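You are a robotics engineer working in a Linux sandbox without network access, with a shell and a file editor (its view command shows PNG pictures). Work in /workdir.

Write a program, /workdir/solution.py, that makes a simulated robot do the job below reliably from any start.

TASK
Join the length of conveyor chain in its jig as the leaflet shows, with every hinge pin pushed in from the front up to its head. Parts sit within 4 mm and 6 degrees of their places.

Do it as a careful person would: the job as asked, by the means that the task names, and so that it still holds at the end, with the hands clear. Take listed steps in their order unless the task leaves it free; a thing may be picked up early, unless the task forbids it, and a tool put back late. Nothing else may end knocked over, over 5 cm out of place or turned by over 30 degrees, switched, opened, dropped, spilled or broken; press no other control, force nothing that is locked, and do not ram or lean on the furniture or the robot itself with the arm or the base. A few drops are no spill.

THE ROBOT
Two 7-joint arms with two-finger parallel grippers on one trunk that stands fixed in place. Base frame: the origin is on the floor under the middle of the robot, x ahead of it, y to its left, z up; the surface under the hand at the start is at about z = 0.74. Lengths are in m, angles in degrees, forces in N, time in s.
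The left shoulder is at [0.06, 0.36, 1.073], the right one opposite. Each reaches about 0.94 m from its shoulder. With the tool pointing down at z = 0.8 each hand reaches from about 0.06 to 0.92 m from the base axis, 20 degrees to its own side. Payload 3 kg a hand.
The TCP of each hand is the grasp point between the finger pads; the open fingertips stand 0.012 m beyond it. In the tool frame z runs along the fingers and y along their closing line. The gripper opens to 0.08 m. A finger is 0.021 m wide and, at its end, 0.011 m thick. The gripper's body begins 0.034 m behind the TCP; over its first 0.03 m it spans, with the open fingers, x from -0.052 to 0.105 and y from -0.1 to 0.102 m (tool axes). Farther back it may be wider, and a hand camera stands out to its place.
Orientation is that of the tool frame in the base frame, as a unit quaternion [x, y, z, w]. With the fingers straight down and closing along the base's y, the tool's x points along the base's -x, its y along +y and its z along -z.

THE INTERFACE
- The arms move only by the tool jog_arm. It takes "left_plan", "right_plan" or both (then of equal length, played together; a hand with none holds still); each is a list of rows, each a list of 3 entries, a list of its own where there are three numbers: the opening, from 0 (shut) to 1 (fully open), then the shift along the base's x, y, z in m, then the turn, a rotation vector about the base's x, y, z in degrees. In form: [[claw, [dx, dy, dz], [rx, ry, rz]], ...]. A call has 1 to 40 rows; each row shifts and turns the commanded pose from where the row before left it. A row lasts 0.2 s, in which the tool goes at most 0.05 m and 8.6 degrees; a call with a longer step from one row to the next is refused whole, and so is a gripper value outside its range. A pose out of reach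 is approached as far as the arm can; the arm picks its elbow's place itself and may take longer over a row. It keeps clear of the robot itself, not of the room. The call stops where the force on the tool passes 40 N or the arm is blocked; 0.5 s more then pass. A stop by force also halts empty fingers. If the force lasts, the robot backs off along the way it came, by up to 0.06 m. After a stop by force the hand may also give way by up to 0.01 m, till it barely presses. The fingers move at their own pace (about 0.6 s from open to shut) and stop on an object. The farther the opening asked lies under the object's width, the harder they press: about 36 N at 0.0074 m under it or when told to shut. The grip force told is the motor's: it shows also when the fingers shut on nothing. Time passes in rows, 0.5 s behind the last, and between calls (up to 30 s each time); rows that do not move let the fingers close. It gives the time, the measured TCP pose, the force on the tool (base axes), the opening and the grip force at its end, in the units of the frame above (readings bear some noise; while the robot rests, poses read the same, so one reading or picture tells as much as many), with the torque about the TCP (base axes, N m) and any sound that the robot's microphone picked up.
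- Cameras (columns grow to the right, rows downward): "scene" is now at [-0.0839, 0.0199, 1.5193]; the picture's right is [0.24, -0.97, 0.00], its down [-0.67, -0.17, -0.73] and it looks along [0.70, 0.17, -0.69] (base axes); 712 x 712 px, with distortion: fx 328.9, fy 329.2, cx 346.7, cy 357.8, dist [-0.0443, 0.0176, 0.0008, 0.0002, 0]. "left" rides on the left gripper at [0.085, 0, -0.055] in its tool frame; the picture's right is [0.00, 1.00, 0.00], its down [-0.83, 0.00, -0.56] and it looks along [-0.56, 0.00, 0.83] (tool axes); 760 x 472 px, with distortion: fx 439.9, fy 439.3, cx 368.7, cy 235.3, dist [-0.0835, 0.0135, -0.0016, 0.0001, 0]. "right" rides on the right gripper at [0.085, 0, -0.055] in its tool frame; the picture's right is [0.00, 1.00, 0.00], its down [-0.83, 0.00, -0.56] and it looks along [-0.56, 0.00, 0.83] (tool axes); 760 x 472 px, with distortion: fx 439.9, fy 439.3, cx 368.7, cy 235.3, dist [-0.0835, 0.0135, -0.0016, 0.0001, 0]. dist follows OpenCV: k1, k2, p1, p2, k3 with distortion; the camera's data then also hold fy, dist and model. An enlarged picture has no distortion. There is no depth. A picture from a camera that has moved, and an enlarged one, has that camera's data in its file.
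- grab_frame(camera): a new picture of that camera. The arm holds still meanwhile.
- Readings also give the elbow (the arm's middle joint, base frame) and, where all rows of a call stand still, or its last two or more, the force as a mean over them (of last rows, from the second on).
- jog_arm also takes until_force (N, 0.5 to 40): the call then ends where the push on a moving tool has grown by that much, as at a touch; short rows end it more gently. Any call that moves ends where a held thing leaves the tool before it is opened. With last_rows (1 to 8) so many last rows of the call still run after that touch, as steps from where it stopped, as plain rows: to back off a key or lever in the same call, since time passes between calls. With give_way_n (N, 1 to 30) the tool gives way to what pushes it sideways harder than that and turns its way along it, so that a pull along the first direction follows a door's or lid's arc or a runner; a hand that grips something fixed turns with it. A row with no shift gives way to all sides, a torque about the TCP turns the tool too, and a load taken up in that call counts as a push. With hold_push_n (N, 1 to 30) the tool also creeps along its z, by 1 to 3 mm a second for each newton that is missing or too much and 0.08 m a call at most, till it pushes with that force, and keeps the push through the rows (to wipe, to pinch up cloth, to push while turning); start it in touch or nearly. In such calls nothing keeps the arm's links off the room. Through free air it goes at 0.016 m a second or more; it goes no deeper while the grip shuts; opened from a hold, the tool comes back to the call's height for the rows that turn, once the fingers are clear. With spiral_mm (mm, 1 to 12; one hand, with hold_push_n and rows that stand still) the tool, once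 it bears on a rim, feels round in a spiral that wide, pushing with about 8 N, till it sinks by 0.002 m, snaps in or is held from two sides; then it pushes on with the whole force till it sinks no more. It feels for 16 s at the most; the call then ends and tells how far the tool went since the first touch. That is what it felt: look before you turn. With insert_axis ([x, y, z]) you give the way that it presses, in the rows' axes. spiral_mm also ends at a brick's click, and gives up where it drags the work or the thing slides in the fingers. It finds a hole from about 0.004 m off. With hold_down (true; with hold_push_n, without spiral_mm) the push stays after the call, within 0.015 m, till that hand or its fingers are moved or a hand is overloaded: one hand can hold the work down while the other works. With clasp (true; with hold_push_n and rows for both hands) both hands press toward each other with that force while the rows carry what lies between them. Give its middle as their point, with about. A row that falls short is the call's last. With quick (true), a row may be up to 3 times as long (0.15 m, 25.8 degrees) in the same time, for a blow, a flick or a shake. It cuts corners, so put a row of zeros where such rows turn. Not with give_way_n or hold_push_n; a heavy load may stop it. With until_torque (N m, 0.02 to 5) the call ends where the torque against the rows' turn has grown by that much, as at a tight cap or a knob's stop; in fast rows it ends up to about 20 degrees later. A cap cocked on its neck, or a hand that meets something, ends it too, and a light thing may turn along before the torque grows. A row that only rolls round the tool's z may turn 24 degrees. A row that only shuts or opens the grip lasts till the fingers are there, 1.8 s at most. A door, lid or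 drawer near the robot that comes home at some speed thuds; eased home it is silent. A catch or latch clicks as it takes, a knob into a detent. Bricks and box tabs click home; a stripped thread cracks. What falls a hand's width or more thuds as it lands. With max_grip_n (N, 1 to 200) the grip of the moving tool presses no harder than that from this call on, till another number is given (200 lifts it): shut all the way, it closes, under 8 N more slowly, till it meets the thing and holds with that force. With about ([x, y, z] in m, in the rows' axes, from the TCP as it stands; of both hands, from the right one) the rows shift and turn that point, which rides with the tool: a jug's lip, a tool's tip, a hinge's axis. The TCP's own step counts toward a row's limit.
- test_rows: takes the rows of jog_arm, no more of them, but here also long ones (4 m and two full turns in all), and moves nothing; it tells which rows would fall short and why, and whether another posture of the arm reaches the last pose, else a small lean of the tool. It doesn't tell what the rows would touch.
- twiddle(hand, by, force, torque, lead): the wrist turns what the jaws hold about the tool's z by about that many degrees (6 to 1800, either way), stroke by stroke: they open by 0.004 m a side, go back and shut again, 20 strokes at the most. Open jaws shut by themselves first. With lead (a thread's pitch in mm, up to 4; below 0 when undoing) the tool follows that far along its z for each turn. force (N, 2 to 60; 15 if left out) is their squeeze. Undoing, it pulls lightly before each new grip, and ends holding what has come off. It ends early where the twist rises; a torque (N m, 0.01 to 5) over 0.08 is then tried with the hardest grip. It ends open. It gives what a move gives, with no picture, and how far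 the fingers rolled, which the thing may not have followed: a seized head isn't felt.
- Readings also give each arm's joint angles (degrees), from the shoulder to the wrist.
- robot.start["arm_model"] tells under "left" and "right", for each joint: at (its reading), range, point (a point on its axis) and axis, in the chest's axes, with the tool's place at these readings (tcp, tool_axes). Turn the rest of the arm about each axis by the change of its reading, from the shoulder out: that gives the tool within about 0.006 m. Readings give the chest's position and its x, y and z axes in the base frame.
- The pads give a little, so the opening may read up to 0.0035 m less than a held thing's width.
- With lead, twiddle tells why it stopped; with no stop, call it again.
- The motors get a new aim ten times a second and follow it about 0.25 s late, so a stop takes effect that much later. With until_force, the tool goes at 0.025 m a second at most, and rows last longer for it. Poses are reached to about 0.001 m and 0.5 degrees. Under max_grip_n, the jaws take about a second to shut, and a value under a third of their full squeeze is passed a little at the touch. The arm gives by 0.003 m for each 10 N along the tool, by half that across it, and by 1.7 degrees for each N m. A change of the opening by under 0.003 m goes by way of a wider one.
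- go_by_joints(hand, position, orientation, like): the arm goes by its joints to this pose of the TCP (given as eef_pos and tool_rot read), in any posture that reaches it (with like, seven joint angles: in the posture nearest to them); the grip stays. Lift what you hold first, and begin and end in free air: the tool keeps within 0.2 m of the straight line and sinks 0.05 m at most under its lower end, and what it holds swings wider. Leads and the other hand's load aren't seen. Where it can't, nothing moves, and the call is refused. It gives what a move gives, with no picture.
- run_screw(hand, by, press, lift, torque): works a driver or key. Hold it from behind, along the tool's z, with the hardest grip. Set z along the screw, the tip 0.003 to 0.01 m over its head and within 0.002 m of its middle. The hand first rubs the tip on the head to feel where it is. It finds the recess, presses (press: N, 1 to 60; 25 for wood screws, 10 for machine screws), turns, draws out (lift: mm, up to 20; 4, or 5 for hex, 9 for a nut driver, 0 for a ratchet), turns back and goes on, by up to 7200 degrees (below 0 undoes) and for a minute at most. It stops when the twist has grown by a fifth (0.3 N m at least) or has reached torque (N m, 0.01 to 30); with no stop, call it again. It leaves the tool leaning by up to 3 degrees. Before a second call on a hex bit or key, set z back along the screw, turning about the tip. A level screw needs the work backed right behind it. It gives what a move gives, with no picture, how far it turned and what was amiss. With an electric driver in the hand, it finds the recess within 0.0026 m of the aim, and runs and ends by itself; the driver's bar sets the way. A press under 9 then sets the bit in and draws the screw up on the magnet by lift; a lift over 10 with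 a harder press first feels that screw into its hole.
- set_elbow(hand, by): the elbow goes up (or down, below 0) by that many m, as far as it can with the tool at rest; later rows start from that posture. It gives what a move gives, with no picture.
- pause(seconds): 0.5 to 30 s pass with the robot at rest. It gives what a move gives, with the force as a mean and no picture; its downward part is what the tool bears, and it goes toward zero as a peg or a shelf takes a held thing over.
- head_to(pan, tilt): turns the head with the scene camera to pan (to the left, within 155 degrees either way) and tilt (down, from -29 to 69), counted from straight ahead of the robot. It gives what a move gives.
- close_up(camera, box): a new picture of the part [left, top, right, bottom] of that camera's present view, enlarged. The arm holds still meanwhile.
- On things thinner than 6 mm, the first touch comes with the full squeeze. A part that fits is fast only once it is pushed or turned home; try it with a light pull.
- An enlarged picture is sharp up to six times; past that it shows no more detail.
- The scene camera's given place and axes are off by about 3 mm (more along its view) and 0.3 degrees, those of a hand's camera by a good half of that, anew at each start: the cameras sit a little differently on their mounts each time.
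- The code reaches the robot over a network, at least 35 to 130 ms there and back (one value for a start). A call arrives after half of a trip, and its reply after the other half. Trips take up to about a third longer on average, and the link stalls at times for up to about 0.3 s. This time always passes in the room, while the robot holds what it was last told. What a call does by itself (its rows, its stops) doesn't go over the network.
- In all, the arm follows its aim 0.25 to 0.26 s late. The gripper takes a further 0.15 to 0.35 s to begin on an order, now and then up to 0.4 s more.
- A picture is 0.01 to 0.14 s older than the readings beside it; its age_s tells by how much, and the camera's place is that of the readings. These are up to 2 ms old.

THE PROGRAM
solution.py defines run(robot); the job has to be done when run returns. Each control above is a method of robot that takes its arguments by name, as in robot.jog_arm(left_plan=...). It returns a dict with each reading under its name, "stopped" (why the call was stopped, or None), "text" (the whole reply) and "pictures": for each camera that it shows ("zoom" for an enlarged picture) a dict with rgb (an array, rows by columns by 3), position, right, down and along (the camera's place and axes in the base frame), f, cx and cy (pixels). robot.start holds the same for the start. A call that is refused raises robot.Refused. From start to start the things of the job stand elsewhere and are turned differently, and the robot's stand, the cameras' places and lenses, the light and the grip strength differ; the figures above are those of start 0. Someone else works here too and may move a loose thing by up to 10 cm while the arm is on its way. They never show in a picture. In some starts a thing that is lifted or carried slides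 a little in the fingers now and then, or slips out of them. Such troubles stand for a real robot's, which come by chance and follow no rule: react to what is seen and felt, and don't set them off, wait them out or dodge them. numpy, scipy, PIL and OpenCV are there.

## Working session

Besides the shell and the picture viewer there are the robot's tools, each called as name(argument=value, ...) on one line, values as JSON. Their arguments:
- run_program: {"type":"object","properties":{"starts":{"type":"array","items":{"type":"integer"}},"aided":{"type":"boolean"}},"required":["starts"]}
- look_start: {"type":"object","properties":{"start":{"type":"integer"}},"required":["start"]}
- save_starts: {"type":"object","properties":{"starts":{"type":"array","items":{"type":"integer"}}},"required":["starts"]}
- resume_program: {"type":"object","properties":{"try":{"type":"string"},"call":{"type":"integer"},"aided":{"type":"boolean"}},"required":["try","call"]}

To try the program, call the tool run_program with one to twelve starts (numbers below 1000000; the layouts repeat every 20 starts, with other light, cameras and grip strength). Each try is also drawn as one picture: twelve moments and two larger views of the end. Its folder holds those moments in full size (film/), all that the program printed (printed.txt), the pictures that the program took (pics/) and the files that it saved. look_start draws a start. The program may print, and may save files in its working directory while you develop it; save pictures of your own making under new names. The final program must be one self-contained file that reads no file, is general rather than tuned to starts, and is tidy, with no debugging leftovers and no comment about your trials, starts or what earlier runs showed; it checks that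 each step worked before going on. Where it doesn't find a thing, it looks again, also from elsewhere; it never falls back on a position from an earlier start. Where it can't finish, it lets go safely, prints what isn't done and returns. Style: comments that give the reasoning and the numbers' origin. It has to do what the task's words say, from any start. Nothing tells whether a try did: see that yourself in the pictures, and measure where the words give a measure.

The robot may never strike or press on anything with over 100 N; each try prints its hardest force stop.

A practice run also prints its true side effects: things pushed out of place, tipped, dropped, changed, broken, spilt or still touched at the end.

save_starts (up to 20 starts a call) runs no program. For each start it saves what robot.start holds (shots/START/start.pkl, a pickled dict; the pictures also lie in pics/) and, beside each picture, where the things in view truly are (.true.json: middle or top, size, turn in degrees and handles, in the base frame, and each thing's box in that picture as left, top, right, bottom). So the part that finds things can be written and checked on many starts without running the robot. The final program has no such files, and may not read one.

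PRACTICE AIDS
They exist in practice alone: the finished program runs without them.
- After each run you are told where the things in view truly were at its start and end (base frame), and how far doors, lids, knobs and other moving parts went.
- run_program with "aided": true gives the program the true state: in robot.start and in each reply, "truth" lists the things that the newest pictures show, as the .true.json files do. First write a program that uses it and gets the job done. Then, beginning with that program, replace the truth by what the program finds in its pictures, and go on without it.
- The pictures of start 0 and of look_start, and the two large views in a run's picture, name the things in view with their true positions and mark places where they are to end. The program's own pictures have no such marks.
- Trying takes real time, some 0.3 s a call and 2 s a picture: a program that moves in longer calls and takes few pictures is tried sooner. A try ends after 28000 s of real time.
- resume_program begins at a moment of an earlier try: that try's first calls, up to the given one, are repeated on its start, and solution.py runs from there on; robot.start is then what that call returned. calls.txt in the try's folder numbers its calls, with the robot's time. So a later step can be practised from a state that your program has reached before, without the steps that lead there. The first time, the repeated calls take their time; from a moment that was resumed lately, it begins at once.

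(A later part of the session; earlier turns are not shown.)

```bash
cd /workdir && sed -n 1,420p src/p4_job.py
```

```text
# ------------------------------------------------------------------------------------------------
# The job
# ------------------------------------------------------------------------------------------------

# The leaflet: the links from left to right, and its steps 2 to 9. Pin i joins links i - 1 and i.
CHAIN = [PLAIN, FLIGHT, PLAIN, PLAIN, PLAIN, FLIGHT, PLAIN, PLAIN]
STEPS = [('link', 0), ('link', 1), ('pin', 1), ('link', 2), ('link', 3), ('pin', 2), ('pin', 3),
         ('link', 4), ('link', 5), ('pin', 4), ('pin', 5), ('link', 6), ('link', 7), ('pin', 6), ('pin', 7)]

TABLE = 740.0       # from the task; the jig gives the exact height
CRUISE = 85.0       # of fingers and load over the table: 10 mm more than the flights in the jig
PIN_LANE = [box((20, 320), (-150, -56), (0, 50))]     # where the fingers bring the pins in
PINCH = 8.0         # things are held this far beyond the TCP, so that the hand's body clears the flights


class Grip:
    """A way to hold a part: the tool's pose seen from the part, the opening before, the width held."""

    def __init__(self, point, spin, lean, opening, width, cost, slack=0):
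        self.tool = shift(*point) @ turn(z=spin) @ DOWN @ turn(y=lean) @ shift(z=-PINCH)
        self.opening, self.cost = opening, cost
        self.widths = width - slack - 3.6, width + slack + 1        # the pads give by up to 3.5 mm

    def holds(self, width):
        return self.widths[0] < width < self.widths[1]


@functools.lru_cache(maxsize=None)
def grips(part):
    """The grips of cost 0 leave room for the jig's rail. The others are for a link that is far off or
    hemmed in, which is first put down somewhere handier. Leaning the hand adds 3.5 mm of reach a degree."""
    if part is PIN:     # the head is pinched at the pads' front edge, the shaft points to the camera's side
        return [Grip((0, -10.5, lean / 10), -90, lean, 17, HEAD_WIDTH, lean / 10) for lean in (0, 12, 22)]
    found = []
    for spin, lean in itertools.product((0, 180), (0, 10, -10, 20, -20, 30, -30, 42)):
        cost = 10 + abs(lean) / 10
        found.append(Grip((0, 0, 12.5), spin, lean, 68, LINK_WIDTH, cost if lean else 0))
        found.append(Grip((-11, 0, 12.5), spin, lean, 64, LINK_WIDTH, cost + 2))        # by the fork
        if part is FLIGHT:
            found.append(Grip((0, 0, 32), spin + 90, lean, 24, 6, cost + 2))            # by the flight
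        elif abs(lean) < 25:        # one finger on the tongue's tip, one in the fork, which is 28 mm wide
            found.append(Grip((7.7, 0, 7.5 + abs(lean) / 8), spin + 90, lean, 50, 39.4, cost + 2 + abs(lean) / 5))
        # As a last resort: a link is 73 mm across its corners, so the open hand goes over it at any heading.
        found += [Grip((-4, 0, 11.5), spin + skew, lean, 80, LINK_WIDTH, cost + 12, 20) for skew in range(20, 180, 20)]
    return found


def corners(x, y, z=(0,)):
    return list(itertools.product(x, y, z))


def near(bodies, T, distance):
    return [(P, solids) for P, solids in bodies if apart(P, T) < distance + norm(solids[0].points, axis=1).max()]


class Load:
    """What a hand carries: the thing as it lay, and its pose seen from the tool."""

    def __init__(self, arm, thing, grip, T):
        self.arm, self.thing, self.grip, self.pose = arm, thing, grip, T

    def tool(self, T):
        """Where the tool is when the thing is at T."""
        return T @ inv(self.pose)


class Job:
    def __init__(self, robot):
        self.rig = Rig(robot)
        self.arms = [Arm(self.rig, 'left'), Arm(self.rig, 'right')]
        self.table, self.jig, self.leaflet, self.rack = TABLE, None, None, None
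        self.loose = []         # things that lie about
        self.seen = []          # every place where something has lain: the table surely reaches there
        self.chain = []         # poses of the links in the jig, seen from the jig
        self.pins = 0           # how many are home
        self.trying = None
        self.failures = collections.Counter()       # of (arm, grip) in the present step
        self.carried = None

    # ---- looking ----

    def survey(self):
        """Takes stock with the scene camera, the arms out of its way."""
        if self.jig is None:
            self.locate_jig()
        for arm in self.arms:
            self.park(arm)
        self.loose = []
        for x in ((-420, 220), (120, 720)):     # in two halves, for about 1 mm a pixel
            self.note(self.rig.look(apply(self.jig, corners(x, (-330, 330), (-BED_HEIGHT,)))))
        pins = [apply(inv(self.jig), t.middle) for t in self.loose if t.part is PIN]
        if self.rack is None and len(pins) > 2:
            (left, _, _), (right, _, _), y = np.min(pins, 0), np.max(pins, 0), np.median(pins, 0)[1]
            self.rack = [box((left - 20, max(right, left + 180) + 20), (y - 16, y + 36), (-BED_HEIGHT, -3))]

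    def locate_jig(self):
        """Finds the jig with the scene camera and measures it with a hand's. The difference, up to 10 mm, is
        the scene camera's error, which is then taken out of all its pictures."""
        for arm in self.arms:
            self.park(arm)
        pan, tilt = self.rig.robot.start['head pan, tilt']
        for turned_by in (0, 25, -25):
            self.rig.call('head_to', pan=pan + turned_by, tilt=tilt)
            view = self.rig.look()
            self.rig.scene_camera = view.pose
            seen = find_jig(view, self.table)
            if seen is not None:
                seen = find_jig(self.rig.look(apply(seen, corners((-80, 420), (-120, 80)))), self.table)
            if seen is not None:
                break
        else:
            raise Trouble('the jig is not in sight')
        seen = upright(seen)
        leaflet = find_leaflet(self.rig.look(apply(seen, corners((-220, 560), (100, 480), (-BED_HEIGHT, 260)))), seen)
        self.leaflet = leaflet
        arm = max(self.arms, key=lambda arm: arm.spare_reach(seen @ DOWN))
        self.calibrate(arm, seen)
        self.rig.scene_error = arm.jig @ inv(seen)
        self.jig, self.leaflet = arm.jig, self.rig.scene_error @ leaflet

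    def in_chain(self, thing):
        """Whether it is one of the parts that are done."""
        x, y, z = apply(inv(self.jig), thing.middle)
        if thing.part is PIN:
            return False
        return any(norm([x, y] - place[:2, 3]) < 22 and thing.part is part
                   for place, part in zip(LINK_PLACES, CHAIN[:len(self.chain)]))

    def note(self, view):
        """Enters the links and pins that the view shows, in place of what was known there. Gives them."""
        def wanted(T):
            return apart(T, self.jig @ shift(JIG_LENGTH / 2)) < 650

        found = []
        for z in (self.table, self.table + BED_HEIGHT):
            def supported(T):       # things lie on the bed where there is the bed, else on the table
                x, y, _ = apply(inv(self.jig), T[:3, 3])
                return wanted(T) and (z > self.table) == (-20 < x < 357 and -60 < y < 14)
            found += find_plain(view, z, supported) + find_flights(view, z, supported)
        found = distinct([t for t in found if t.match > 0.42 and not self.in_chain(t)], 30)
        found += distinct([t for t in find_pins(view, self.table + 23, wanted) if t.match > 0.5], 8)
        found = [t for t in found if view.inside(view.project(apply(t.pose, t.part.points))).all()]
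        self.loose = found + [old for old in self.loose if not any(
            new.part is old.part and norm((new.middle - old.middle)[:2]) < (15 if old.part is PIN else 40) for new in found)]
        self.seen += [t.middle[:2] for t in found]
        return found

    def search(self, part):
        """Looks over the table with the hands' cameras, for a thing that the scene camera doesn't show."""
        for x, y in itertools.product((420, 170, -100, -330), (-100, 110)):
            camera = self.jig @ shift(x, y, 330)
            T = camera @ turn(z=90) @ DOWN @ turn(y=34) @ shift(*-CAMERA[:3, 3])
            arm = max(self.arms, key=lambda arm: arm.spare_reach(T))
            if arm.spare_reach(T) > 10 and gap([(T, HAND)], [(self.leaflet, LEAFLET)]) > 10:
                self.travel(arm, T)
                if any(t.part is part for t in self.note(arm.look())):
                    return

    def calibrate(self, arm, guess):
        """Looks at the nearer end of the jig from four sides. That gives the jig in this arm's own readings,
        how its camera really sits, and where its fingers are; each is 1 to 2 mm off what is told."""
        spot = max((guess @ shift(x, -25) @ turn(z=90) for x in (0, JIG_LENGTH)),
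                   key=lambda T: -apart(T, shift(*arm.shoulder)))
        views, tools = [], []
        arm.opening = 80.0
        for spin, lean in ((0, 28), (90, 0), (-90, 0), (-180, 0)):
            T = spot @ turn(z=spin * arm.side) @ DOWN @ turn(y=lean) @ pose(axes=CAMERA[:3, :3]) @ shift(z=-170) @ inv(CAMERA)
            if arm.spare_reach(T) > 10:
                self.travel(arm, T)
                views.append(arm.look())
                tools.append(arm.pose)
        if len(views) < 2:
            raise Trouble(f'the {arm.name} arm cannot look at the jig')
        chain = self.chain_bodies(guess)
        jig, _ = fit(views[:1], JIG, guess, (10, 10, 5, 0.3, 0.3, 1), (14, 8, 4, 2), chain)
        camera_error, jig = fit_mount(views, JIG, jig, chain)
        for view in views:
            view.pose = view.pose @ camera_error
        if fit(views, JIG, jig, (1, 1, 1, 0.1, 0.1, 0.1), (0.7,), chain)[1] < 0.6:
            raise Trouble(f'the {arm.name} camera does not show the jig where it should be')
        for view, tool in zip(views, tools):
            view.pose, view.blockers = inv(tool) @ view.pose, []
        tips, match = fit(views, rubber_tips(arm.width), np.eye(4), (2, 2, 2, 0.01, 0.01, 0.01))
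        arm.camera_error, arm.jig = camera_error, upright(jig)
        if match > 0.5:
            arm.finger_error = shift(*tips[:3, 3])
            arm.aim = arm.aim @ arm.finger_error
        self.table = jig[2, 3] - BED_HEIGHT

    # ---- getting about ----

    def chain_bodies(self, jig):
        return [(jig @ T, part.solids) for T, part in zip(self.chain, CHAIN)]

    def obstacles(self, arm, but=None):
        jig = self.jig if arm.jig is None else arm.jig
        bodies = [(jig, JIG_BODY), (self.leaflet, LEAFLET)] + self.chain_bodies(jig)
        return bodies + [t.body for t in self.loose if t is not but] + ([(jig, self.rack)] if self.rack else [])

    def room(self, T, opening, bodies):
        """How far the hand at that pose stays from the bodies and from the table."""
        solids = HAND + fingers(opening)
        lowest = min(apply(T, s.points)[:, 2].min() for s in solids)
        return min(lowest - self.table, gap([(T, solids)], near(bodies, T, 170)))

    def travel(self, arm, *goals):
        """Up, across and down to the first goal, then on to the others. The other arm makes way first."""
        for other in self.arms:
            if other is not arm:
                self.park(other)
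        arm.move(*self.route(arm, goals[0]), *goals)

    def aloft(self, arm, T):
        """The pose raised so that the hand and its load pass over everything on the table."""
        points = [solid.points for solid in HAND + fingers(80)]
        if self.carried and self.carried.arm is arm:
            points.append(apply(self.carried.pose, self.carried.thing.part.points))
        return shift(z=max(0, self.table + CRUISE - apply(T, np.concatenate(points))[:, 2].min())) @ T

    def route(self, arm, goal):
        def clear_of_leaflet(T):
            # The hand turns only where it sweeps (150 mm round the TCP) in front of the leaning sheet.
            if self.leaflet is None:
                return T
            _, y, z = apply(inv(self.leaflet), T[:3, 3])
            limit = min(z + 30, 265) * np.tan(np.radians(LEAFLET_LEAN)) - 175
            return shift(*self.leaflet[:3, 1] * min(0, limit - y)) @ T

        start, end = self.aloft(arm, arm.aim), self.aloft(arm, goal)
        if apart(start, end) < 25 and norm(offset(start, end)[3:]) < 15:
            return [] if apart(arm.aim, goal) < 3 else [start, end]
        height = max(start[2, 3], end[2, 3]) if arm.parked or end[2, 3] > self.table + 250 else None
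        if height:          # the way to and from the side leads high over the next tables
            start, end = (shift(z=height - T[2, 3]) @ T for T in (start, end))
        return [start, clear_of_leaflet(start), clear_of_leaflet(end), end]

    def park(self, arm):
        """Out to the side and up, clear of the table, the scene camera and the other arm."""
        if not arm.parked:
            angle = self.rig.robot.start['head pan, tilt'][0] + 55 * arm.side
            T = shift(*arm.shoulder) @ turn(z=angle) @ shift(420, 0, 7) @ DOWN
            arm.move(*self.route(arm, T), T, step=45)
            arm.parked = True

    # ---- picking up and putting down ----

    def risk(self, arm, thing, grip, T=None, more=()):
        """0 if the arm can well take or leave the thing at T (where it lies, if left out) with that grip;
        it grows as the hand comes closer than 3 mm to something, and is infinite where there is no way."""
        tool = (thing.pose if T is None else T) @ grip.tool
        if arm.spare_reach(tool) < 6:
            return np.inf
        others = [body for body in self.obstacles(arm, thing) if thing.part is not PIN or body[1] is not self.rack]
        room = self.room(tool, grip.opening, [*others, *more])
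        return np.inf if room < -6 else 2 * max(0, 3 - room) ** 2 + 20 * self.failures[arm, grip]

    def inspect(self, arm, thing, grip):
        """Looks at the thing from over its grip. Gives it as it lies now; it may have been moved."""
        arm.opening = grip.opening
        self.travel(arm, self.aloft(arm, shift(z=55) @ thing.pose @ grip.tool))
        self.loose = [t for t in self.loose if t is not thing]
        found = [t for t in self.note(arm.look()) if t.part is thing.part and t.match > 0.55]
        if not found:
            raise Trouble('a part is no longer where it was')
        return min(found, key=lambda t: norm(t.middle - thing.middle))

    def take(self, things, plan):
        """Picks up one of the things, as plan(things) says once the hand's camera has seen it from there."""
        thing, arm, grip, spot = plan(things)
        for _ in range(4):
            if arm.jig is None:
                self.calibrate(arm, self.jig)
            self.trying = arm, grip
            looker, thing = arm, self.inspect(arm, thing, grip)
            thing, arm, grip, spot = plan([thing])
            tool = thing.pose @ grip.tool
            if arm is looker and apart(arm.aim, tool) < 25 and norm(offset(arm.aim, tool)[3:]) < 15:
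                break
        else:
            raise Trouble('the part cannot be made out')
        self.trying, arm.opening = (arm, grip), grip.opening
        self.travel(arm, shift(z=arm.aim[2, 3] - tool[2, 3]) @ tool)
        if arm.creep(shift(z=12) @ tool, 4, 5) or arm.settle(tool, 1.0, 3):
            raise Trouble('the hand met something on the way down')
        if not grip.holds(arm.grip(0)):
            arm.grip(grip.opening)
            raise Trouble('the fingers did not close on the part as they should')
        self.loose.remove(thing)
        held = inv(arm.pose) @ thing.pose
        held[1, 3] = inv(grip.tool)[1, 3]       # closing has centred it
        self.carried, self.trying = Load(arm, thing, grip, held), None
        return spot

    def see_held(self, view):
        """Measures how the carried thing sits in the fingers. It can slide and tip between the pads only."""
        load = self.carried
        arm, part = load.arm, load.thing.part
        if not load.grip.holds(arm.width):
            raise Trouble('the part has slipped out of the fingers')
        across = np.abs(load.pose[1, :3])       # the closing line, in the thing's axes
        spread = np.r_[3 - 2 * across, 0.7 + 5 * across]
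        if part is PIN:
            spread[4] = 0.01
        T, match = fit([view], part, arm.pose @ load.pose, spread)
        if match < 0.75:
            pivot = arm.pose @ shift(z=PINCH)
            slips = itertools.product((-6, 0, 6), (-5, 0, 5), (-24, -12, 0, 12, 24))
            guesses = [pivot @ shift(x, 0, z) @ turn(y=tip) @ inv(pivot) @ arm.pose @ load.pose for x, z, tip in slips]
            T, match = fit([view], part, best_fit([view], part, [T] + guesses, spread, (4, 2, 1))[0], spread)
        if match < 0.5:
            raise Trouble('the carried part is not to be made out')
        load.pose = inv(arm.pose) @ T
        return T

    def put_down(self, T):
        """Sets the carried thing down at T, by touch."""
        load = self.carried
        self.travel(load.arm, shift(z=25) @ load.tool(T))
        if not load.arm.creep(shift(z=6) @ load.tool(T), 2, 3):
            load.arm.feel((0, 0, -12), 2, 0.7)
        self.let_go()
        self.loose.append(Thing(load.thing.part, T))

    def let_go(self):
        self.carried.arm.grip(self.carried.grip.opening)
        self.carried = None

    def handy(self, thing, slot, T=None, more=()):
        """Whether an arm can take the link (at T) straight to that slot."""
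        return any(self.can_lay(arm, grip, slot) and arm.spare_reach((thing.pose if T is None else T) @ grip.tool) > 15
                   and self.risk(arm, thing, grip, T, more) == 0
                   for arm in self.arms for grip in grips(thing.part) if not grip.cost)

    def free_spot(self, arm, thing, grip, slot):
        """A near place on the table for the link that is in nobody's way and from where it can go into its slot."""
        points = np.array(self.seen + [p[:2] for p in apply(self.jig, corners((-40, 380), (-90, 40)))])
        table = ConvexHull(points).equations
        spots = [self.jig @ shift(x, y, -BED_HEIGHT) for x in range(-300, 600, 25) for y in range(-250, 200, 25)]
        spots = [T for T in spots if (table @ [*T[:2, 3], 1]).max() < 5 and apart(T, thing.pose) > 30]
        others = self.obstacles(arm, thing) + [(self.jig, PIN_LANE)] * (thing.part is FLIGHT)
        for spot in sorted(spots, key=lambda T: apart(T, thing.pose) + apart(T, self.jig @ LINK_PLACES[slot]) / 2):
            if gap([(spot, thing.part.solids)], near(others, spot, 80)) > 25:
                turns = [spot @ turn(z=angle) for angle in range(0, 360, 30)]
                for T in sorted(turns, key=lambda T: norm(offset(T, thing.pose)[3:])):
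                    if self.risk(arm, thing, grip, T) < 1 + 20 * self.failures[arm, grip] and self.handy(thing, slot, T):
                        return T
        return None

    # ---- links ----

    def can_lay(self, arm, grip, slot):
        return all(arm.spare_reach(self.jig @ LINK_PLACES[slot] @ shift(x) @ grip.tool) > 12 for x in (0, 20))

    def plan_link(self, things, slot, aside=False):
        """The best of these links to take, with arm, grip and the spot to put it first (None: straight into the jig)."""
        flights = [(self.jig @ T, part.solids) for T, part in zip(LINK_PLACES, CHAIN) if part is FLIGHT]
        options = []
        for thing in things:
            # First go the links that the flights will hem in once they stand in the jig, or that lie in the pins' way.
            usable = [(arm, grip) for arm in self.arms for grip in grips(thing.part) if arm.spare_reach(thing.pose @ grip.tool) > 6]
            hemmed = not self.handy(thing, slot, more=flights) and self.handy(thing, slot)
            urgency = 4 * hemmed + 4 * (thing.part is FLIGHT and gap([thing.body], [(self.jig, PIN_LANE)]) < 0)
            if not any(self.risk(arm, thing, grip, more=flights) < 2 for arm, grip in usable):
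                urgency = 20
            for arm, grip in usable:
                direct = not aside and not grip.cost and self.can_lay(arm, grip, slot)
                cost = (0 if direct else max(grip.cost, 9)) + 1.5 * arm.parked - urgency
                options.append((cost - min(arm.spare_reach(thing.pose @ grip.tool), 50) / 25, thing, arm, grip, direct))
        best, least = None, np.inf
        for cost, thing, arm, grip, direct in sorted(options, key=lambda option: option[0]):
            if cost < least and (cost := cost + self.risk(arm, thing, grip)) < least:
                spot = None if direct else self.free_spot(arm, thing, grip, slot)
                if direct or spot is not None:
                    best, least = (thing, arm, grip, spot), cost
        if best is None:
            raise Trouble('no link can be taken')
        return best

    def take_link(self, things, slot, aside=False):
        """Takes one of the links for that slot. False if it had to be (or was to be) put aside instead."""
        spot = self.take(things, lambda things: self.plan_link(things, slot, aside))
        if spot is not None:
            self.put_down(spot)
        return spot is None

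    def fetch(self, part):
        if not any(t.part is part for t in self.loose):
            self.survey()
        if not any(t.part is part for t in self.loose):
            self.search(part)
        things = [t for t in self.loose if t.part is part]
        if not things:
            raise Trouble('the part is nowhere to be seen')
        return things

    def clear_way(self, tools, opening):
        """Puts loose links aside that the hand would meet at these poses."""
        for _ in range(3):
            blocking = [t for t in self.loose if t.part is FLIGHT and min(self.room(T, opening, [t.body]) for T in tools) < 8]
            if blocking:
                self.take_link(blocking[:1], 5, aside=True)

    def add_link(self, slot):
        things = self.fetch(CHAIN[slot])
        for _ in range(4):
            if self.take_link(things, slot):
                break
            things = self.loose[-1:]
        else:
            raise Trouble('the link could not be brought within reach')
        arm = self.carried.arm
        for attempt in range(3):
            if self.lay_link(slot):
                break
        else:
            raise Trouble('the link does not go into its place')
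        self.let_go()
        arm.move(shift(z=60) @ arm.aim)
```

```bash
cd /workdir && sed -n '421,$p' src/p4_job.py
```

```text
        self.check_link(arm, slot)

    def lay_link(self, slot):
        """The fork has only 0.5 mm of play on the tongue, less than the arm can aim. So the link is set
        against the rail, as its neighbour is, and slid home along it."""
        load, place = self.carried, LINK_PLACES[slot]
        arm, thing = load.arm, load.thing
        if slot:        # never farther from its neighbour than the pin can draw it
            place = shift(min(0, self.chain[-1][0, 3] + PITCH + 0.3 - place[0, 3])) @ place
        # The last link comes in with its tongue raised over the right stop, turned about the fork's hole.
        raised = FORK_HOLE @ turn(y=-8 if slot == len(CHAIN) - 1 else 0) @ inv(FORK_HOLE)
        self.travel(arm, load.tool(arm.jig @ place @ shift(19, -2.5, 22) @ raised))
        view = arm.look()
        link = self.see_held(view)
        held = load.pose
        jig, match = fit([view], JIG, arm.jig, (0.5, 1.5, 1, 0.05, 0.05, 0.3), others=[(link, thing.part.solids), *self.chain_bodies(arm.jig)])
        if match > 0.5:
            arm.jig = self.updated(arm.jig, jig, place)
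        goal = arm.jig @ place
        along, back = goal[:3, 0], goal[:3, 1]
        # The fingers must stay above the rail, and the hand above the flights.
        if self.room(goal @ inv(held), round(arm.width), [(arm.jig, JIG.solids), *self.chain_bodies(arm.jig)[:-1]]) < -0.5:
            raise Trouble('the link sits badly in the fingers')

        def where():
            return offset(goal, arm.pose @ held @ inv(raised))

        def slide():
            arm.feel(-along * where()[0] + back * 0.3, 7, 1.5)
            return where()[0] < 2

        if arm.settle(goal @ shift(19, -2.5, 1.8) @ raised @ inv(held), 1.2, 3) or not arm.feel(back * 5, 2, 0.5):
            return False
        arm.feel(back * 0.4, 7, 0.5)
        if not slide():
            # The neighbour is off the rail. Press on it from farther in front and wipe back till the fork drops on.
            arm.creep(shift(*along * 1.5 - back * 2) @ arm.aim, 7, 1)
            arm.feel(-along * 4, 3, 0.5)
            arm.feel(-along * 1.2 + back * 2.3, 15, 0.25)
            if not slide():
                arm.move(shift(*along * (19 - where()[0]) - back * 2) @ arm.aim, step=5)
                return False
        if slot == len(CHAIN) - 1:
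            level = arm.aim @ held @ inv(raised) @ inv(held)
            raised = np.eye(4)
            arm.creep(shift(*-back * 0.3) @ level, 8, 0.5)
        for _ in range(3):
            if abs(where()[0]) > 0.5:
                arm.feel(-along * where()[0] * 0.8, 5, 0.5)
        arm.feel((0, 0, -4.5), 2, 0.5)
        return True

    @staticmethod
    def updated(old, new, place):
        """The jig's pose corrected at that place; one view doesn't show its tilt."""
        return shift(*(new @ place)[:3, 3]) @ turn(z=heading(new[:, 0])) @ inv(place)

    def check_link(self, arm, slot):
        part, place, chain = CHAIN[slot], LINK_PLACES[slot], self.chain_bodies(arm.jig)
        view = arm.look(apply(arm.jig @ place, corners((-70, 70), (-45, 50), (0, 20))))
        T, match = fit([view], part, arm.jig @ place, (3, 2, 1, 1, 1, 3), others=chain)
        error = offset(arm.jig @ place, T)
        if match < 0.5 or np.any(np.abs(error) > (3.2, 2, 1.5, 3, 3, 3)):
            raise Trouble(f'link {slot + 1} does not lie in its place')
        self.chain.append(place @ shift(error[0]))

    # ---- pins ----

    def hole(self, jig, joint):
        return jig @ self.chain[joint] @ FORK_HOLE

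    def pin_way(self, joint, grip):
        return [self.hole(self.jig, joint) @ shift(y=y) @ grip.tool for y in (-62, -40, -20, 0)]

    def plan_pin(self, things, joint):
        """The pin, arm and grip to take. The rack is emptied from the left, so that each pin has a free side."""
        options = []
        for arm, grip in itertools.product(self.arms, grips(PIN)):
            reach = min(arm.spare_reach(T) for T in self.pin_way(joint, grip))
            for thing in things if reach > 8 else ():
                cost = grip.cost + 1.5 * arm.parked + apply(inv(self.jig), thing.middle)[0] / 200
                cost -= min(reach, arm.spare_reach(thing.pose @ grip.tool), 40) / 10
                options.append((cost + self.risk(arm, thing, grip), thing, arm, grip))
        if min((option[0] for option in options), default=np.inf) == np.inf:
            raise Trouble('no pin can be taken')
        return *min(options, key=lambda option: option[0])[1:], None

    def add_pin(self, joint):
        self.clear_way(self.pin_way(joint, grips(PIN)[0]), 17)
        self.take(self.fetch(PIN), lambda things: self.plan_pin(things, joint))
        load = self.carried
        for attempt in range(4):
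            hole = self.thread_pin(joint)
            if hole is not None:
                break
        else:
            raise Trouble('the pin does not go into its hole')
        depth = offset(hole, load.arm.pose @ load.pose)[1]
        self.let_go()
        self.press_home(load.arm, load.grip, joint, hole, depth)
        self.pins += 1

    def see_joint(self, arm, view, joint, others=()):
        """Measures the two links of a joint. Gives the pose of a pin that is home in it."""
        chain = self.chain_bodies(arm.jig)
        jig, match = fit([view], JIG, arm.jig, (1, 2.5, 1.5, 0.05, 0.05, 0.3), (4, 2.5, 1.2, 0.7), [*chain, *others])
        if match > 0.5:
            arm.jig = self.updated(arm.jig, jig, LINK_PLACES[joint])
        chain, links = self.chain_bodies(arm.jig), []
        for i in (joint - 1, joint):
            T, match = fit([view], CHAIN[i], chain[i][0], (3, 1.5, 0.7, 0.2, 0.2, 1.5), others=[*chain[:i], *chain[i + 1:], *others])
            if match < 0.4:
                raise Trouble(f'link {i + 1} is not in its place')
            links.append(T)
        return pose((links[1] @ FORK_HOLE)[:3, 3], arm.jig[:3, :3]), links

    def thread_pin(self, joint):
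        """Pushes the carried pin in as far as it goes in the fingers. Gives the hole, or None if it didn't enter."""
        arm = self.carried.arm
        self.travel(arm, self.carried.tool(self.hole(arm.jig, joint) @ shift(0, 3, 52)))
        view = arm.look(apply(self.hole(arm.jig, joint), corners((-62, 62), (-15, 70), (0, 55))))
        pin = self.see_held(view)
        held = self.carried.pose
        hole, links = self.see_joint(arm, view, joint, [(pin, PIN.solids)])

        def tool(depth, up=0.0):
            return hole @ shift(0, depth, up) @ inv(held)

        bodies = [(arm.jig, JIG_BODY), *self.chain_bodies(arm.jig)]
        deepest = next((d for d in (2, -8, -16, -24) if gap([(tool(d), HAND)], bodies) > 0), None)
        if deepest is None:
            raise Trouble('the pin sits badly in the fingers')
        start = -PIN_LENGTH - 3
        arm.move(tool(start - 3, 52), tool(start - 3, 25))
        if arm.settle(tool(start), 0.6, 5, hole[:3, [0, 2]].T):
            raise Trouble('the hand met something in front of the jig')
        arm.creep(tool(deepest), 6, 1.55)
        if offset(hole, arm.pose @ held)[1] > -28:
            return hole
        arm.move(tool(start - 3), step=5)
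        return None

    def press_home(self, arm, grip, joint, hole, depth):
        """Pushes on the head with the shut fingertips, then looks whether it touches the link."""
        for force in (7, 15, 25):
            behind = hole @ shift(y=min(depth, 0) - HEAD_LENGTH - 4) @ grip.tool
            if force == 7:
                arm.move(behind, step=8)
                arm.grip(0)
            else:
                arm.move(shift(z=50) @ behind, behind)
            arm.feel(hole[:3, 1] * (10 - min(depth, 0)), force, 1.0)
            arm.move(shift(*hole[:3, 1] * -6) @ arm.aim, hole @ shift(0, -15, 55) @ grip.tool, step=20)
            depth = self.see_head(arm, joint)
            if depth > -1.0:
                return
        raise Trouble('the pin does not go home')

    def see_head(self, arm, joint):
        """How far the pin's head stands off the link (below 0)."""
        view = arm.look(apply(self.hole(arm.jig, joint), corners((-55, 55), (-45, 60), (0, 10))))
        hole, _ = self.see_joint(arm, view, joint)
        guesses = [hole @ shift(y=y) for y in (0, -6, -12, -18, -24, -30)]
        T, match = best_fit([view], PIN, guesses, (1, 4, 0.3, 0.3, 0.01, 0.5), others=self.chain_bodies(arm.jig))
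        if match < 0.4:
            raise Trouble('the pin is not in its hole')
        return offset(hole, T)[1]

    # ---- the whole ----

    def recover(self):
        """Leaves what a hand still holds in a safe place and takes stock again."""
        load = self.carried
        if load and load.arm.width > load.grip.widths[0]:
            spot = None if load.thing.part is PIN else self.free_spot(load.arm, load.thing, load.grip, len(self.chain))
            self.put_down(load.thing.pose if spot is None else spot)
        self.carried = None
        self.survey()

    def do(self):
        self.survey()
        for kind, number in STEPS:
            self.failures.clear()
            for attempt in range(6):
                try:
                    if attempt:
                        self.recover()
                    self.add_link(number) if kind == 'link' else self.add_pin(number)
                    break
                except Trouble as trouble:
                    print(f'{kind} {number + (kind == "link")}: {trouble}')
                    self.failures[self.trying] += 1
            else:
                break
        for arm in self.arms:
            self.park(arm)


def run(robot):
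    Job(robot).do()
```

```bash
cd /workdir && for f in dev/dbg.py dev/hooks.py dev/core.py dev/ov.py dev/t_plan.py dev/t1.py; do echo "=== $f"; cat $f; done; ls runs; ls runs/010_start1 | head -30
```

```text
=== dev/dbg.py


# ---- development only ----
import pickle, sys, time
np.set_printoptions(precision=2, suppress=True, linewidth=200)
_n = [0]
_log = []
def say(*a):
    with open('log.txt', 'a') as f: print(f'[{_n[0]}]', *a, file=f)
_call = Rig.call
def _logged(self, name, **a):
    r = _call(self, name, **a); _n[0] += 1
    if name == 'jog_arm':
        side = 'left' if 'left_plan' in a else 'right'; rows = a[side + '_plan']
        d = np.sum([row[1] for row in rows], 0) * 1000
        say(f"   t{r['clock']:.0f} {side[0]} rows {len(rows)} d{d.round(1)} uf {a.get('until_force')} -> {np.array(r[side + '_eef_pos']) * 1000} F{np.array(r[side + '_force']).round(1)} w{r[side + '_width'] * 1000:.1f} j{np.round(r[side + '_joint angles']).astype(int).tolist()}", ('STOP ' + r['stopped'][:90]) if r['stopped'] else '', r.get('sound') or '')
    return r
Rig.call = _logged
_vinit = View.__init__
def _vi(self, picture, *a, **k):
    _vinit(self, picture, *a, **k); self.no = _n[0]; self.picture = picture; self.drawn = None
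View.__init__ = _vi
def overlay(view, things, name=None, others=()):
    if view.drawn is None: view.drawn = np.clip(view.rgb[:, :, ::-1] * 1.15, 0, 255).astype(np.uint8).copy()
    im = view.drawn
    for part, T in things:
        e = Edges(view, part, T, 0.7, others)
        if not len(e.points): continue
        m = np.abs(e.misses(T))
        for p, d in zip(view.project(apply(T, e.points)), m):
            cv2.circle(im, tuple((p * 16).astype(int).tolist()), 16, (0, 255, 0) if d < 0.3 else (255, 0, 255), -1, cv2.LINE_AA, 4)
    if name is not None: cv2.imwrite(f'ov_{view.no:03d}{name}.jpg', im)
    return im
=== dev/hooks.py
def _wrapfit(name):
    inner = globals()[name]
    def outer(views, part, guess, *a, **k):
        T, m = inner(views, part, guess, *a, **k)
        caller = sys._getframe(1).f_code.co_name
        if hasattr(Job, caller):
            g = guess[0] if isinstance(guess, list) else guess
            say(f' {caller} {name} {part.colour} match {m:.2f} off {offset(g, T)}')
            if part.colour != 'black': overlay(views[0], [(part, T)], '', k.get('others', a[2] if len(a) > 2 else ()))
        return T, m
    globals()[name] = outer
_wrapfit('fit'); _wrapfit('best_fit')
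def _hook(name, after=None):
    inner = getattr(Job, name)
    def outer(self, *a, **k):
        if after is None: say(name.upper(), *[x for x in a if isinstance(x, (int, str))])
        try: r = inner(self, *a, **k)
        except Trouble as e:
            if not hasattr(e, 'told'): e.told = 1; say('TROUBLE in', name, e); print(f'[{_n[0]}]', end=' ')
            raise
        if after: after(self, r, *a)
        return r
    setattr(Job, name, outer)
for _name in ('survey', 'add_link', 'add_pin', 'lay_link', 'thread_pin', 'press_home', 'put_down', 'recover', 'search'): _hook(_name)
def _noted(J, found, view):
    overlay(view, [(t.part, t.pose) for t in found], '')
    say(' noted', [(t.part.colour[0], *t.middle.round().astype(int).tolist(), round(heading(t.pose[:, 0])), round(float(t.match), 2)) for t in found])
_hook('note', _noted)
_hook('calibrate', lambda J, r, arm, g: say(' calibrated', arm.name, 'cam', offset(np.eye(4), arm.camera_error), 'fing', arm.finger_error[:3, 3], 'jig', arm.jig[:3, 3], offset(g, arm.jig)))
_plan = lambda J, r, *a: say(' plan', r[0].middle.round(), r[1].name, f'cost {r[2].cost} open {r[2].opening} risk {J.risk(r[1], r[0], r[2]):.1f} reach {r[1].spare_reach(r[0].pose @ r[2].tool):.0f}', None if r[3] is None else r[3][:2, 3].round())
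_hook('plan_link', _plan); _hook('plan_pin', _plan)
_hook('see_held', lambda J, r, *a: say(' held', offset(inv(J.carried.grip.tool), J.carried.pose)))
_hook('see_head', lambda J, r, *a: say(f' head {r:.2f}'))
_do = Job.do
def _done(J):
    try: _do(J)
    finally: print('links', len(J.chain), 'pins', J.pins)
Job.do = _done
=== dev/core.py
import sys,glob
exec(''.join(open(f).read() for f in sorted(glob.glob('/workdir/src/p[1-9]*.py')))+open('/workdir/dev/dbg.py').read())
sys.path.insert(0,'/workdir/dev')
from sheet import sheet
def snap(start,n):
    d=pickle.load(open(glob.glob(f'/workdir/runs/00[56]_start{start}/snap{n:03d}.pkl')[0],'rb')); return d
def truth(start):
    out=[]
    import json
    seen=[]
    for n in range(1,7):
        for t in snap(start,n)['truth'] or []:
            k=(t['name'],tuple(t['centre']))
            if k not in seen: seen.append(k); out.append(t)
    return out
import json,os
def rundir(run):
    r=str(run).split(':'); return glob.glob(f'/workdir/runs/{int(r[0]):03d}_start'+(r[1] if len(r)>1 else '*'))[0]
def pic(run,call):
    d=rundir(run)
    calls=[int(l.split()[0]) for l in open(d+'/calls.txt') if 'close_up' in l]
    zoom=sorted(glob.glob(d+'/pics/*_zoom.png'),key=lambda f:int(os.path.basename(f).split('_')[0]))
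    f=dict(zip(calls[::-1],zoom[::-1]))[call]
    p=json.load(open(f[:-3]+'json')); p['rgb']=cv2.imread(f)[:,:,::-1]; return p
def show(ims,cols=2,scale=1.0): sheet(ims,cols,'/workdir/dev/a.png',scale)
if os.path.exists('/workdir/dev/a.png'): os.remove('/workdir/dev/a.png')
=== dev/ov.py
import sys,glob,cv2,os
sys.path.insert(0,'/workdir/dev')
from sheet import sheet
# ov.py RUN[:START] cols scale callnumbers...   (overlay if there is one, else the raw picture; 12r = raw)
r=sys.argv[1].split(':'); run=glob.glob(f'/workdir/runs/{int(r[0]):03d}_start'+(r[1] if len(r)>1 else '*'))[0]
calls=[int(l.split()[0]) for l in open(run+'/calls.txt') if 'close_up' in l]
zoom=sorted(glob.glob(run+'/pics/*_zoom.png'),key=lambda f:int(os.path.basename(f).split('_')[0]))
raws=dict(zip(calls[::-1],zoom[::-1]))
ims=[]
if os.path.exists('/workdir/dev/a.png'): os.remove('/workdir/dev/a.png')
for n in sys.argv[4:]:
    raw=n.endswith('r'); n=n.rstrip('r')
    fs=([] if raw else sorted(glob.glob(f'{run}/ov_{int(n):03d}[!0-9]*')))[-1:] or [raws[int(n)]]
    im=cv2.imread(fs[0]); cv2.putText(im,n,(5,25),0,0.9,(0,255,255),2); ims.append(im)
sheet(ims,int(sys.argv[2]),'/workdir/dev/a.png',float(sys.argv[3]))
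=== dev/t_plan.py
exec(open('/workdir/dev/core.py').read())
import time
lay=pickle.load(open('/workdir/dev/layouts.pkl','rb'))
class FakeRobot:
    def __init__(s,n): s.start=pickle.load(open(f'/workdir/shots/{n%20}/start.pkl','rb'))
def setup(s):
    jig,lf,tr=lay[s]; J=Job(FakeRobot(s)); J.jig=upright(jig)
    pins=np.array([t['centre'] for t in tr if 'pin' in t['name']])*1000
    # the rack stands at a fixed place from the jig: use it to take out the scene camera's bias
    c=apply(inv(J.jig),pins.mean(0)); C=J.jig@shift(c[0]-RACK[0],c[1]-RACK[1],c[2]+7)@inv(J.jig)
    J.jig=C@J.jig; J.leaflet=C@lf; J.leaflet[2,3]=740
    for t in tr:
        c=np.array(t['centre'])*1000
        if 'link' in t['name']: J.loose.append(Thing(PLAIN if 'plain' in t['name'] else FLIGHT, shift(c[0],c[1],740)@turn(z=t['yaw'])))
        elif 'pin' in t['name']: J.loose.append(Thing(PIN, shift(*c)@turn(z=t['yaw'])@shift(y=-23)))
    J.seen=[t.middle[:2] for t in J.loose]
    pins=[apply(inv(J.jig),t.middle) for t in J.loose if t.part is PIN]
    (left, _, _), (right, _, _), y = np.min(pins, 0), np.max(pins, 0), np.median(pins, 0)[1]
    J.rack=[box((left - 20, max(right, left + 180) + 20), (y - 16, y + 36), (-BED_HEIGHT, -3))]
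    for a in J.arms: a.parked=True; a.jig=J.jig
    return J
RACK=(418.5,90)
if __name__=='__main__':
  for s in [int(a)+20 for a in sys.argv[1:]] or range(20,40):
    t0=time.time(); J=setup(s)
    def use(arm):
        for a in J.arms: a.parked=a is not arm
    out=[]
    try:
      for kind,n in STEPS:
        if kind=='link':
            for _ in range(3):
                thing,arm,grip,spot=J.plan_link([t for t in J.loose if t.part is CHAIN[n]],n); use(arm); r=J.risk(arm,thing,grip); J.loose.remove(thing)
                r=f'!{r:.0f}' if r>0.5 else ''
                if spot is None: out.append(f'{arm.name[0].upper()}{arm.spare_reach(thing.pose@grip.tool):.0f}{r}'); J.chain.append(LINK_PLACES[n]); break
                out.append(f'[{arm.name[0]} c{grip.cost:.1f}{r} r{arm.spare_reach(thing.pose@grip.tool):.0f} {apply(inv(J.jig),thing.middle)[:2].round().astype(int).tolist()}>{apart(spot,thing.pose):.0f}]'); J.loose.append(Thing(thing.part,spot))
        else:
            b=[t for t in J.loose if t.part is FLIGHT and min(J.room(T,17,[t.body]) for T in J.pin_way(n,grips(PIN)[0]))<8]
            if b: out.append('BLOCK')
            t,arm,grip,_=J.plan_pin([t for t in J.loose if t.part is PIN],n); use(arm); r=J.risk(arm,t,grip)
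            out.append('p'+arm.name[0]+(f'{grip.cost}' if grip.cost else '')+(f'!{r:.0f}' if r>0.5 else '')); J.loose.remove(t)
    except Trouble as e: out.append(str(e)+str([(t.middle.round(),round(heading(t.pose[:,0]))) for t in J.loose if t.part is CHAIN[n]]))
    print(s-20,' '.join(out),round(time.time()-t0,1),flush=True)
=== dev/t1.py
exec(open('/workdir/dev/core.py').read())
v=View(pic(10,57)); v.pose=CAMERA
T,m=fit([v],RUBBER_TIPS,np.eye(4),(5,5,5,0.2,0.05,0.2),(5,3,1.5,0.7)); err=inv(CAMERA)@inv(T)@CAMERA
G=grips(PIN)[0]
V={}
for n in (63,72,112,189,207,255,299):
    p=pic(10,n); tool=camera_pose(p)@inv(CAMERA); V[n]=View(p,err,[(tool,fingers(10,1.5))]),tool@inv(G.tool)
for r,R,L,H,bev in ((3,5.5,55,9,.7),(2.92,5.4,55,9,.7),(2.92,5.4,54.6,8.6,.7),(2.92,5.4,54.6,8.2,.7),(2.9,5.4,54.6,8.2,.4),(2.92,5.4,54.3,8.2,.7)):
    P=Part('red',[turned([(-H,R),(0,R)],bev),turned([(0,r),(L-4.5,r),(L,1.5)])])
    T,m=fit([V[63][0]],P,shift(728,-161,763)@turn(z=-90),(6,6,6,6,.01,6)); X=[]
    for n in list(V)[1:]:
        v,g=V[n]; U,k=fit([v],P,g,(1,3,3,6,.01,1)); U,k=fit([v],P,U,(1,3,3,6,.01,1)); X.append(np.r_[offset(g,U)[1:4],k,apply(inv(g)@U,(0,55,0))[2]])
    print((r,R,L,H,bev),'rack',T[:3,3],offset(turn(z=-90),T)[3].round(1),round(m,2),'hand y z tilt match tipz',np.mean(X,0),np.std(X,0))
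002_start1
003_start1
004_start1
005_start20
005_start21
005_start22
005_start23
005_start24
005_start25
005_start26
005_start27
005_start28
005_start29
006_start30
006_start31
006_start32
006_start33
006_start34
006_start35
006_start36
006_start37
006_start38
006_start39
007_start1
008_start1
009_start1
010_start1
011_start1
calls.txt
film
film.png
log.txt
ov_008.jpg
ov_014.jpg
ov_015.jpg
ov_017.jpg
ov_024.jpg
ov_034.jpg
ov_036.jpg
ov_043.jpg
ov_054.jpg
ov_057.jpg
ov_063.jpg
ov_072.jpg
ov_079.jpg
ov_085.jpg
ov_091.jpg
ov_101.jpg
ov_102.jpg
ov_104.jpg
ov_112.jpg
ov_119.jpg
ov_126.jpg
ov_132.jpg
ov_145.jpg
ov_147.jpg
ov_154.jpg
ov_163.jpg
```

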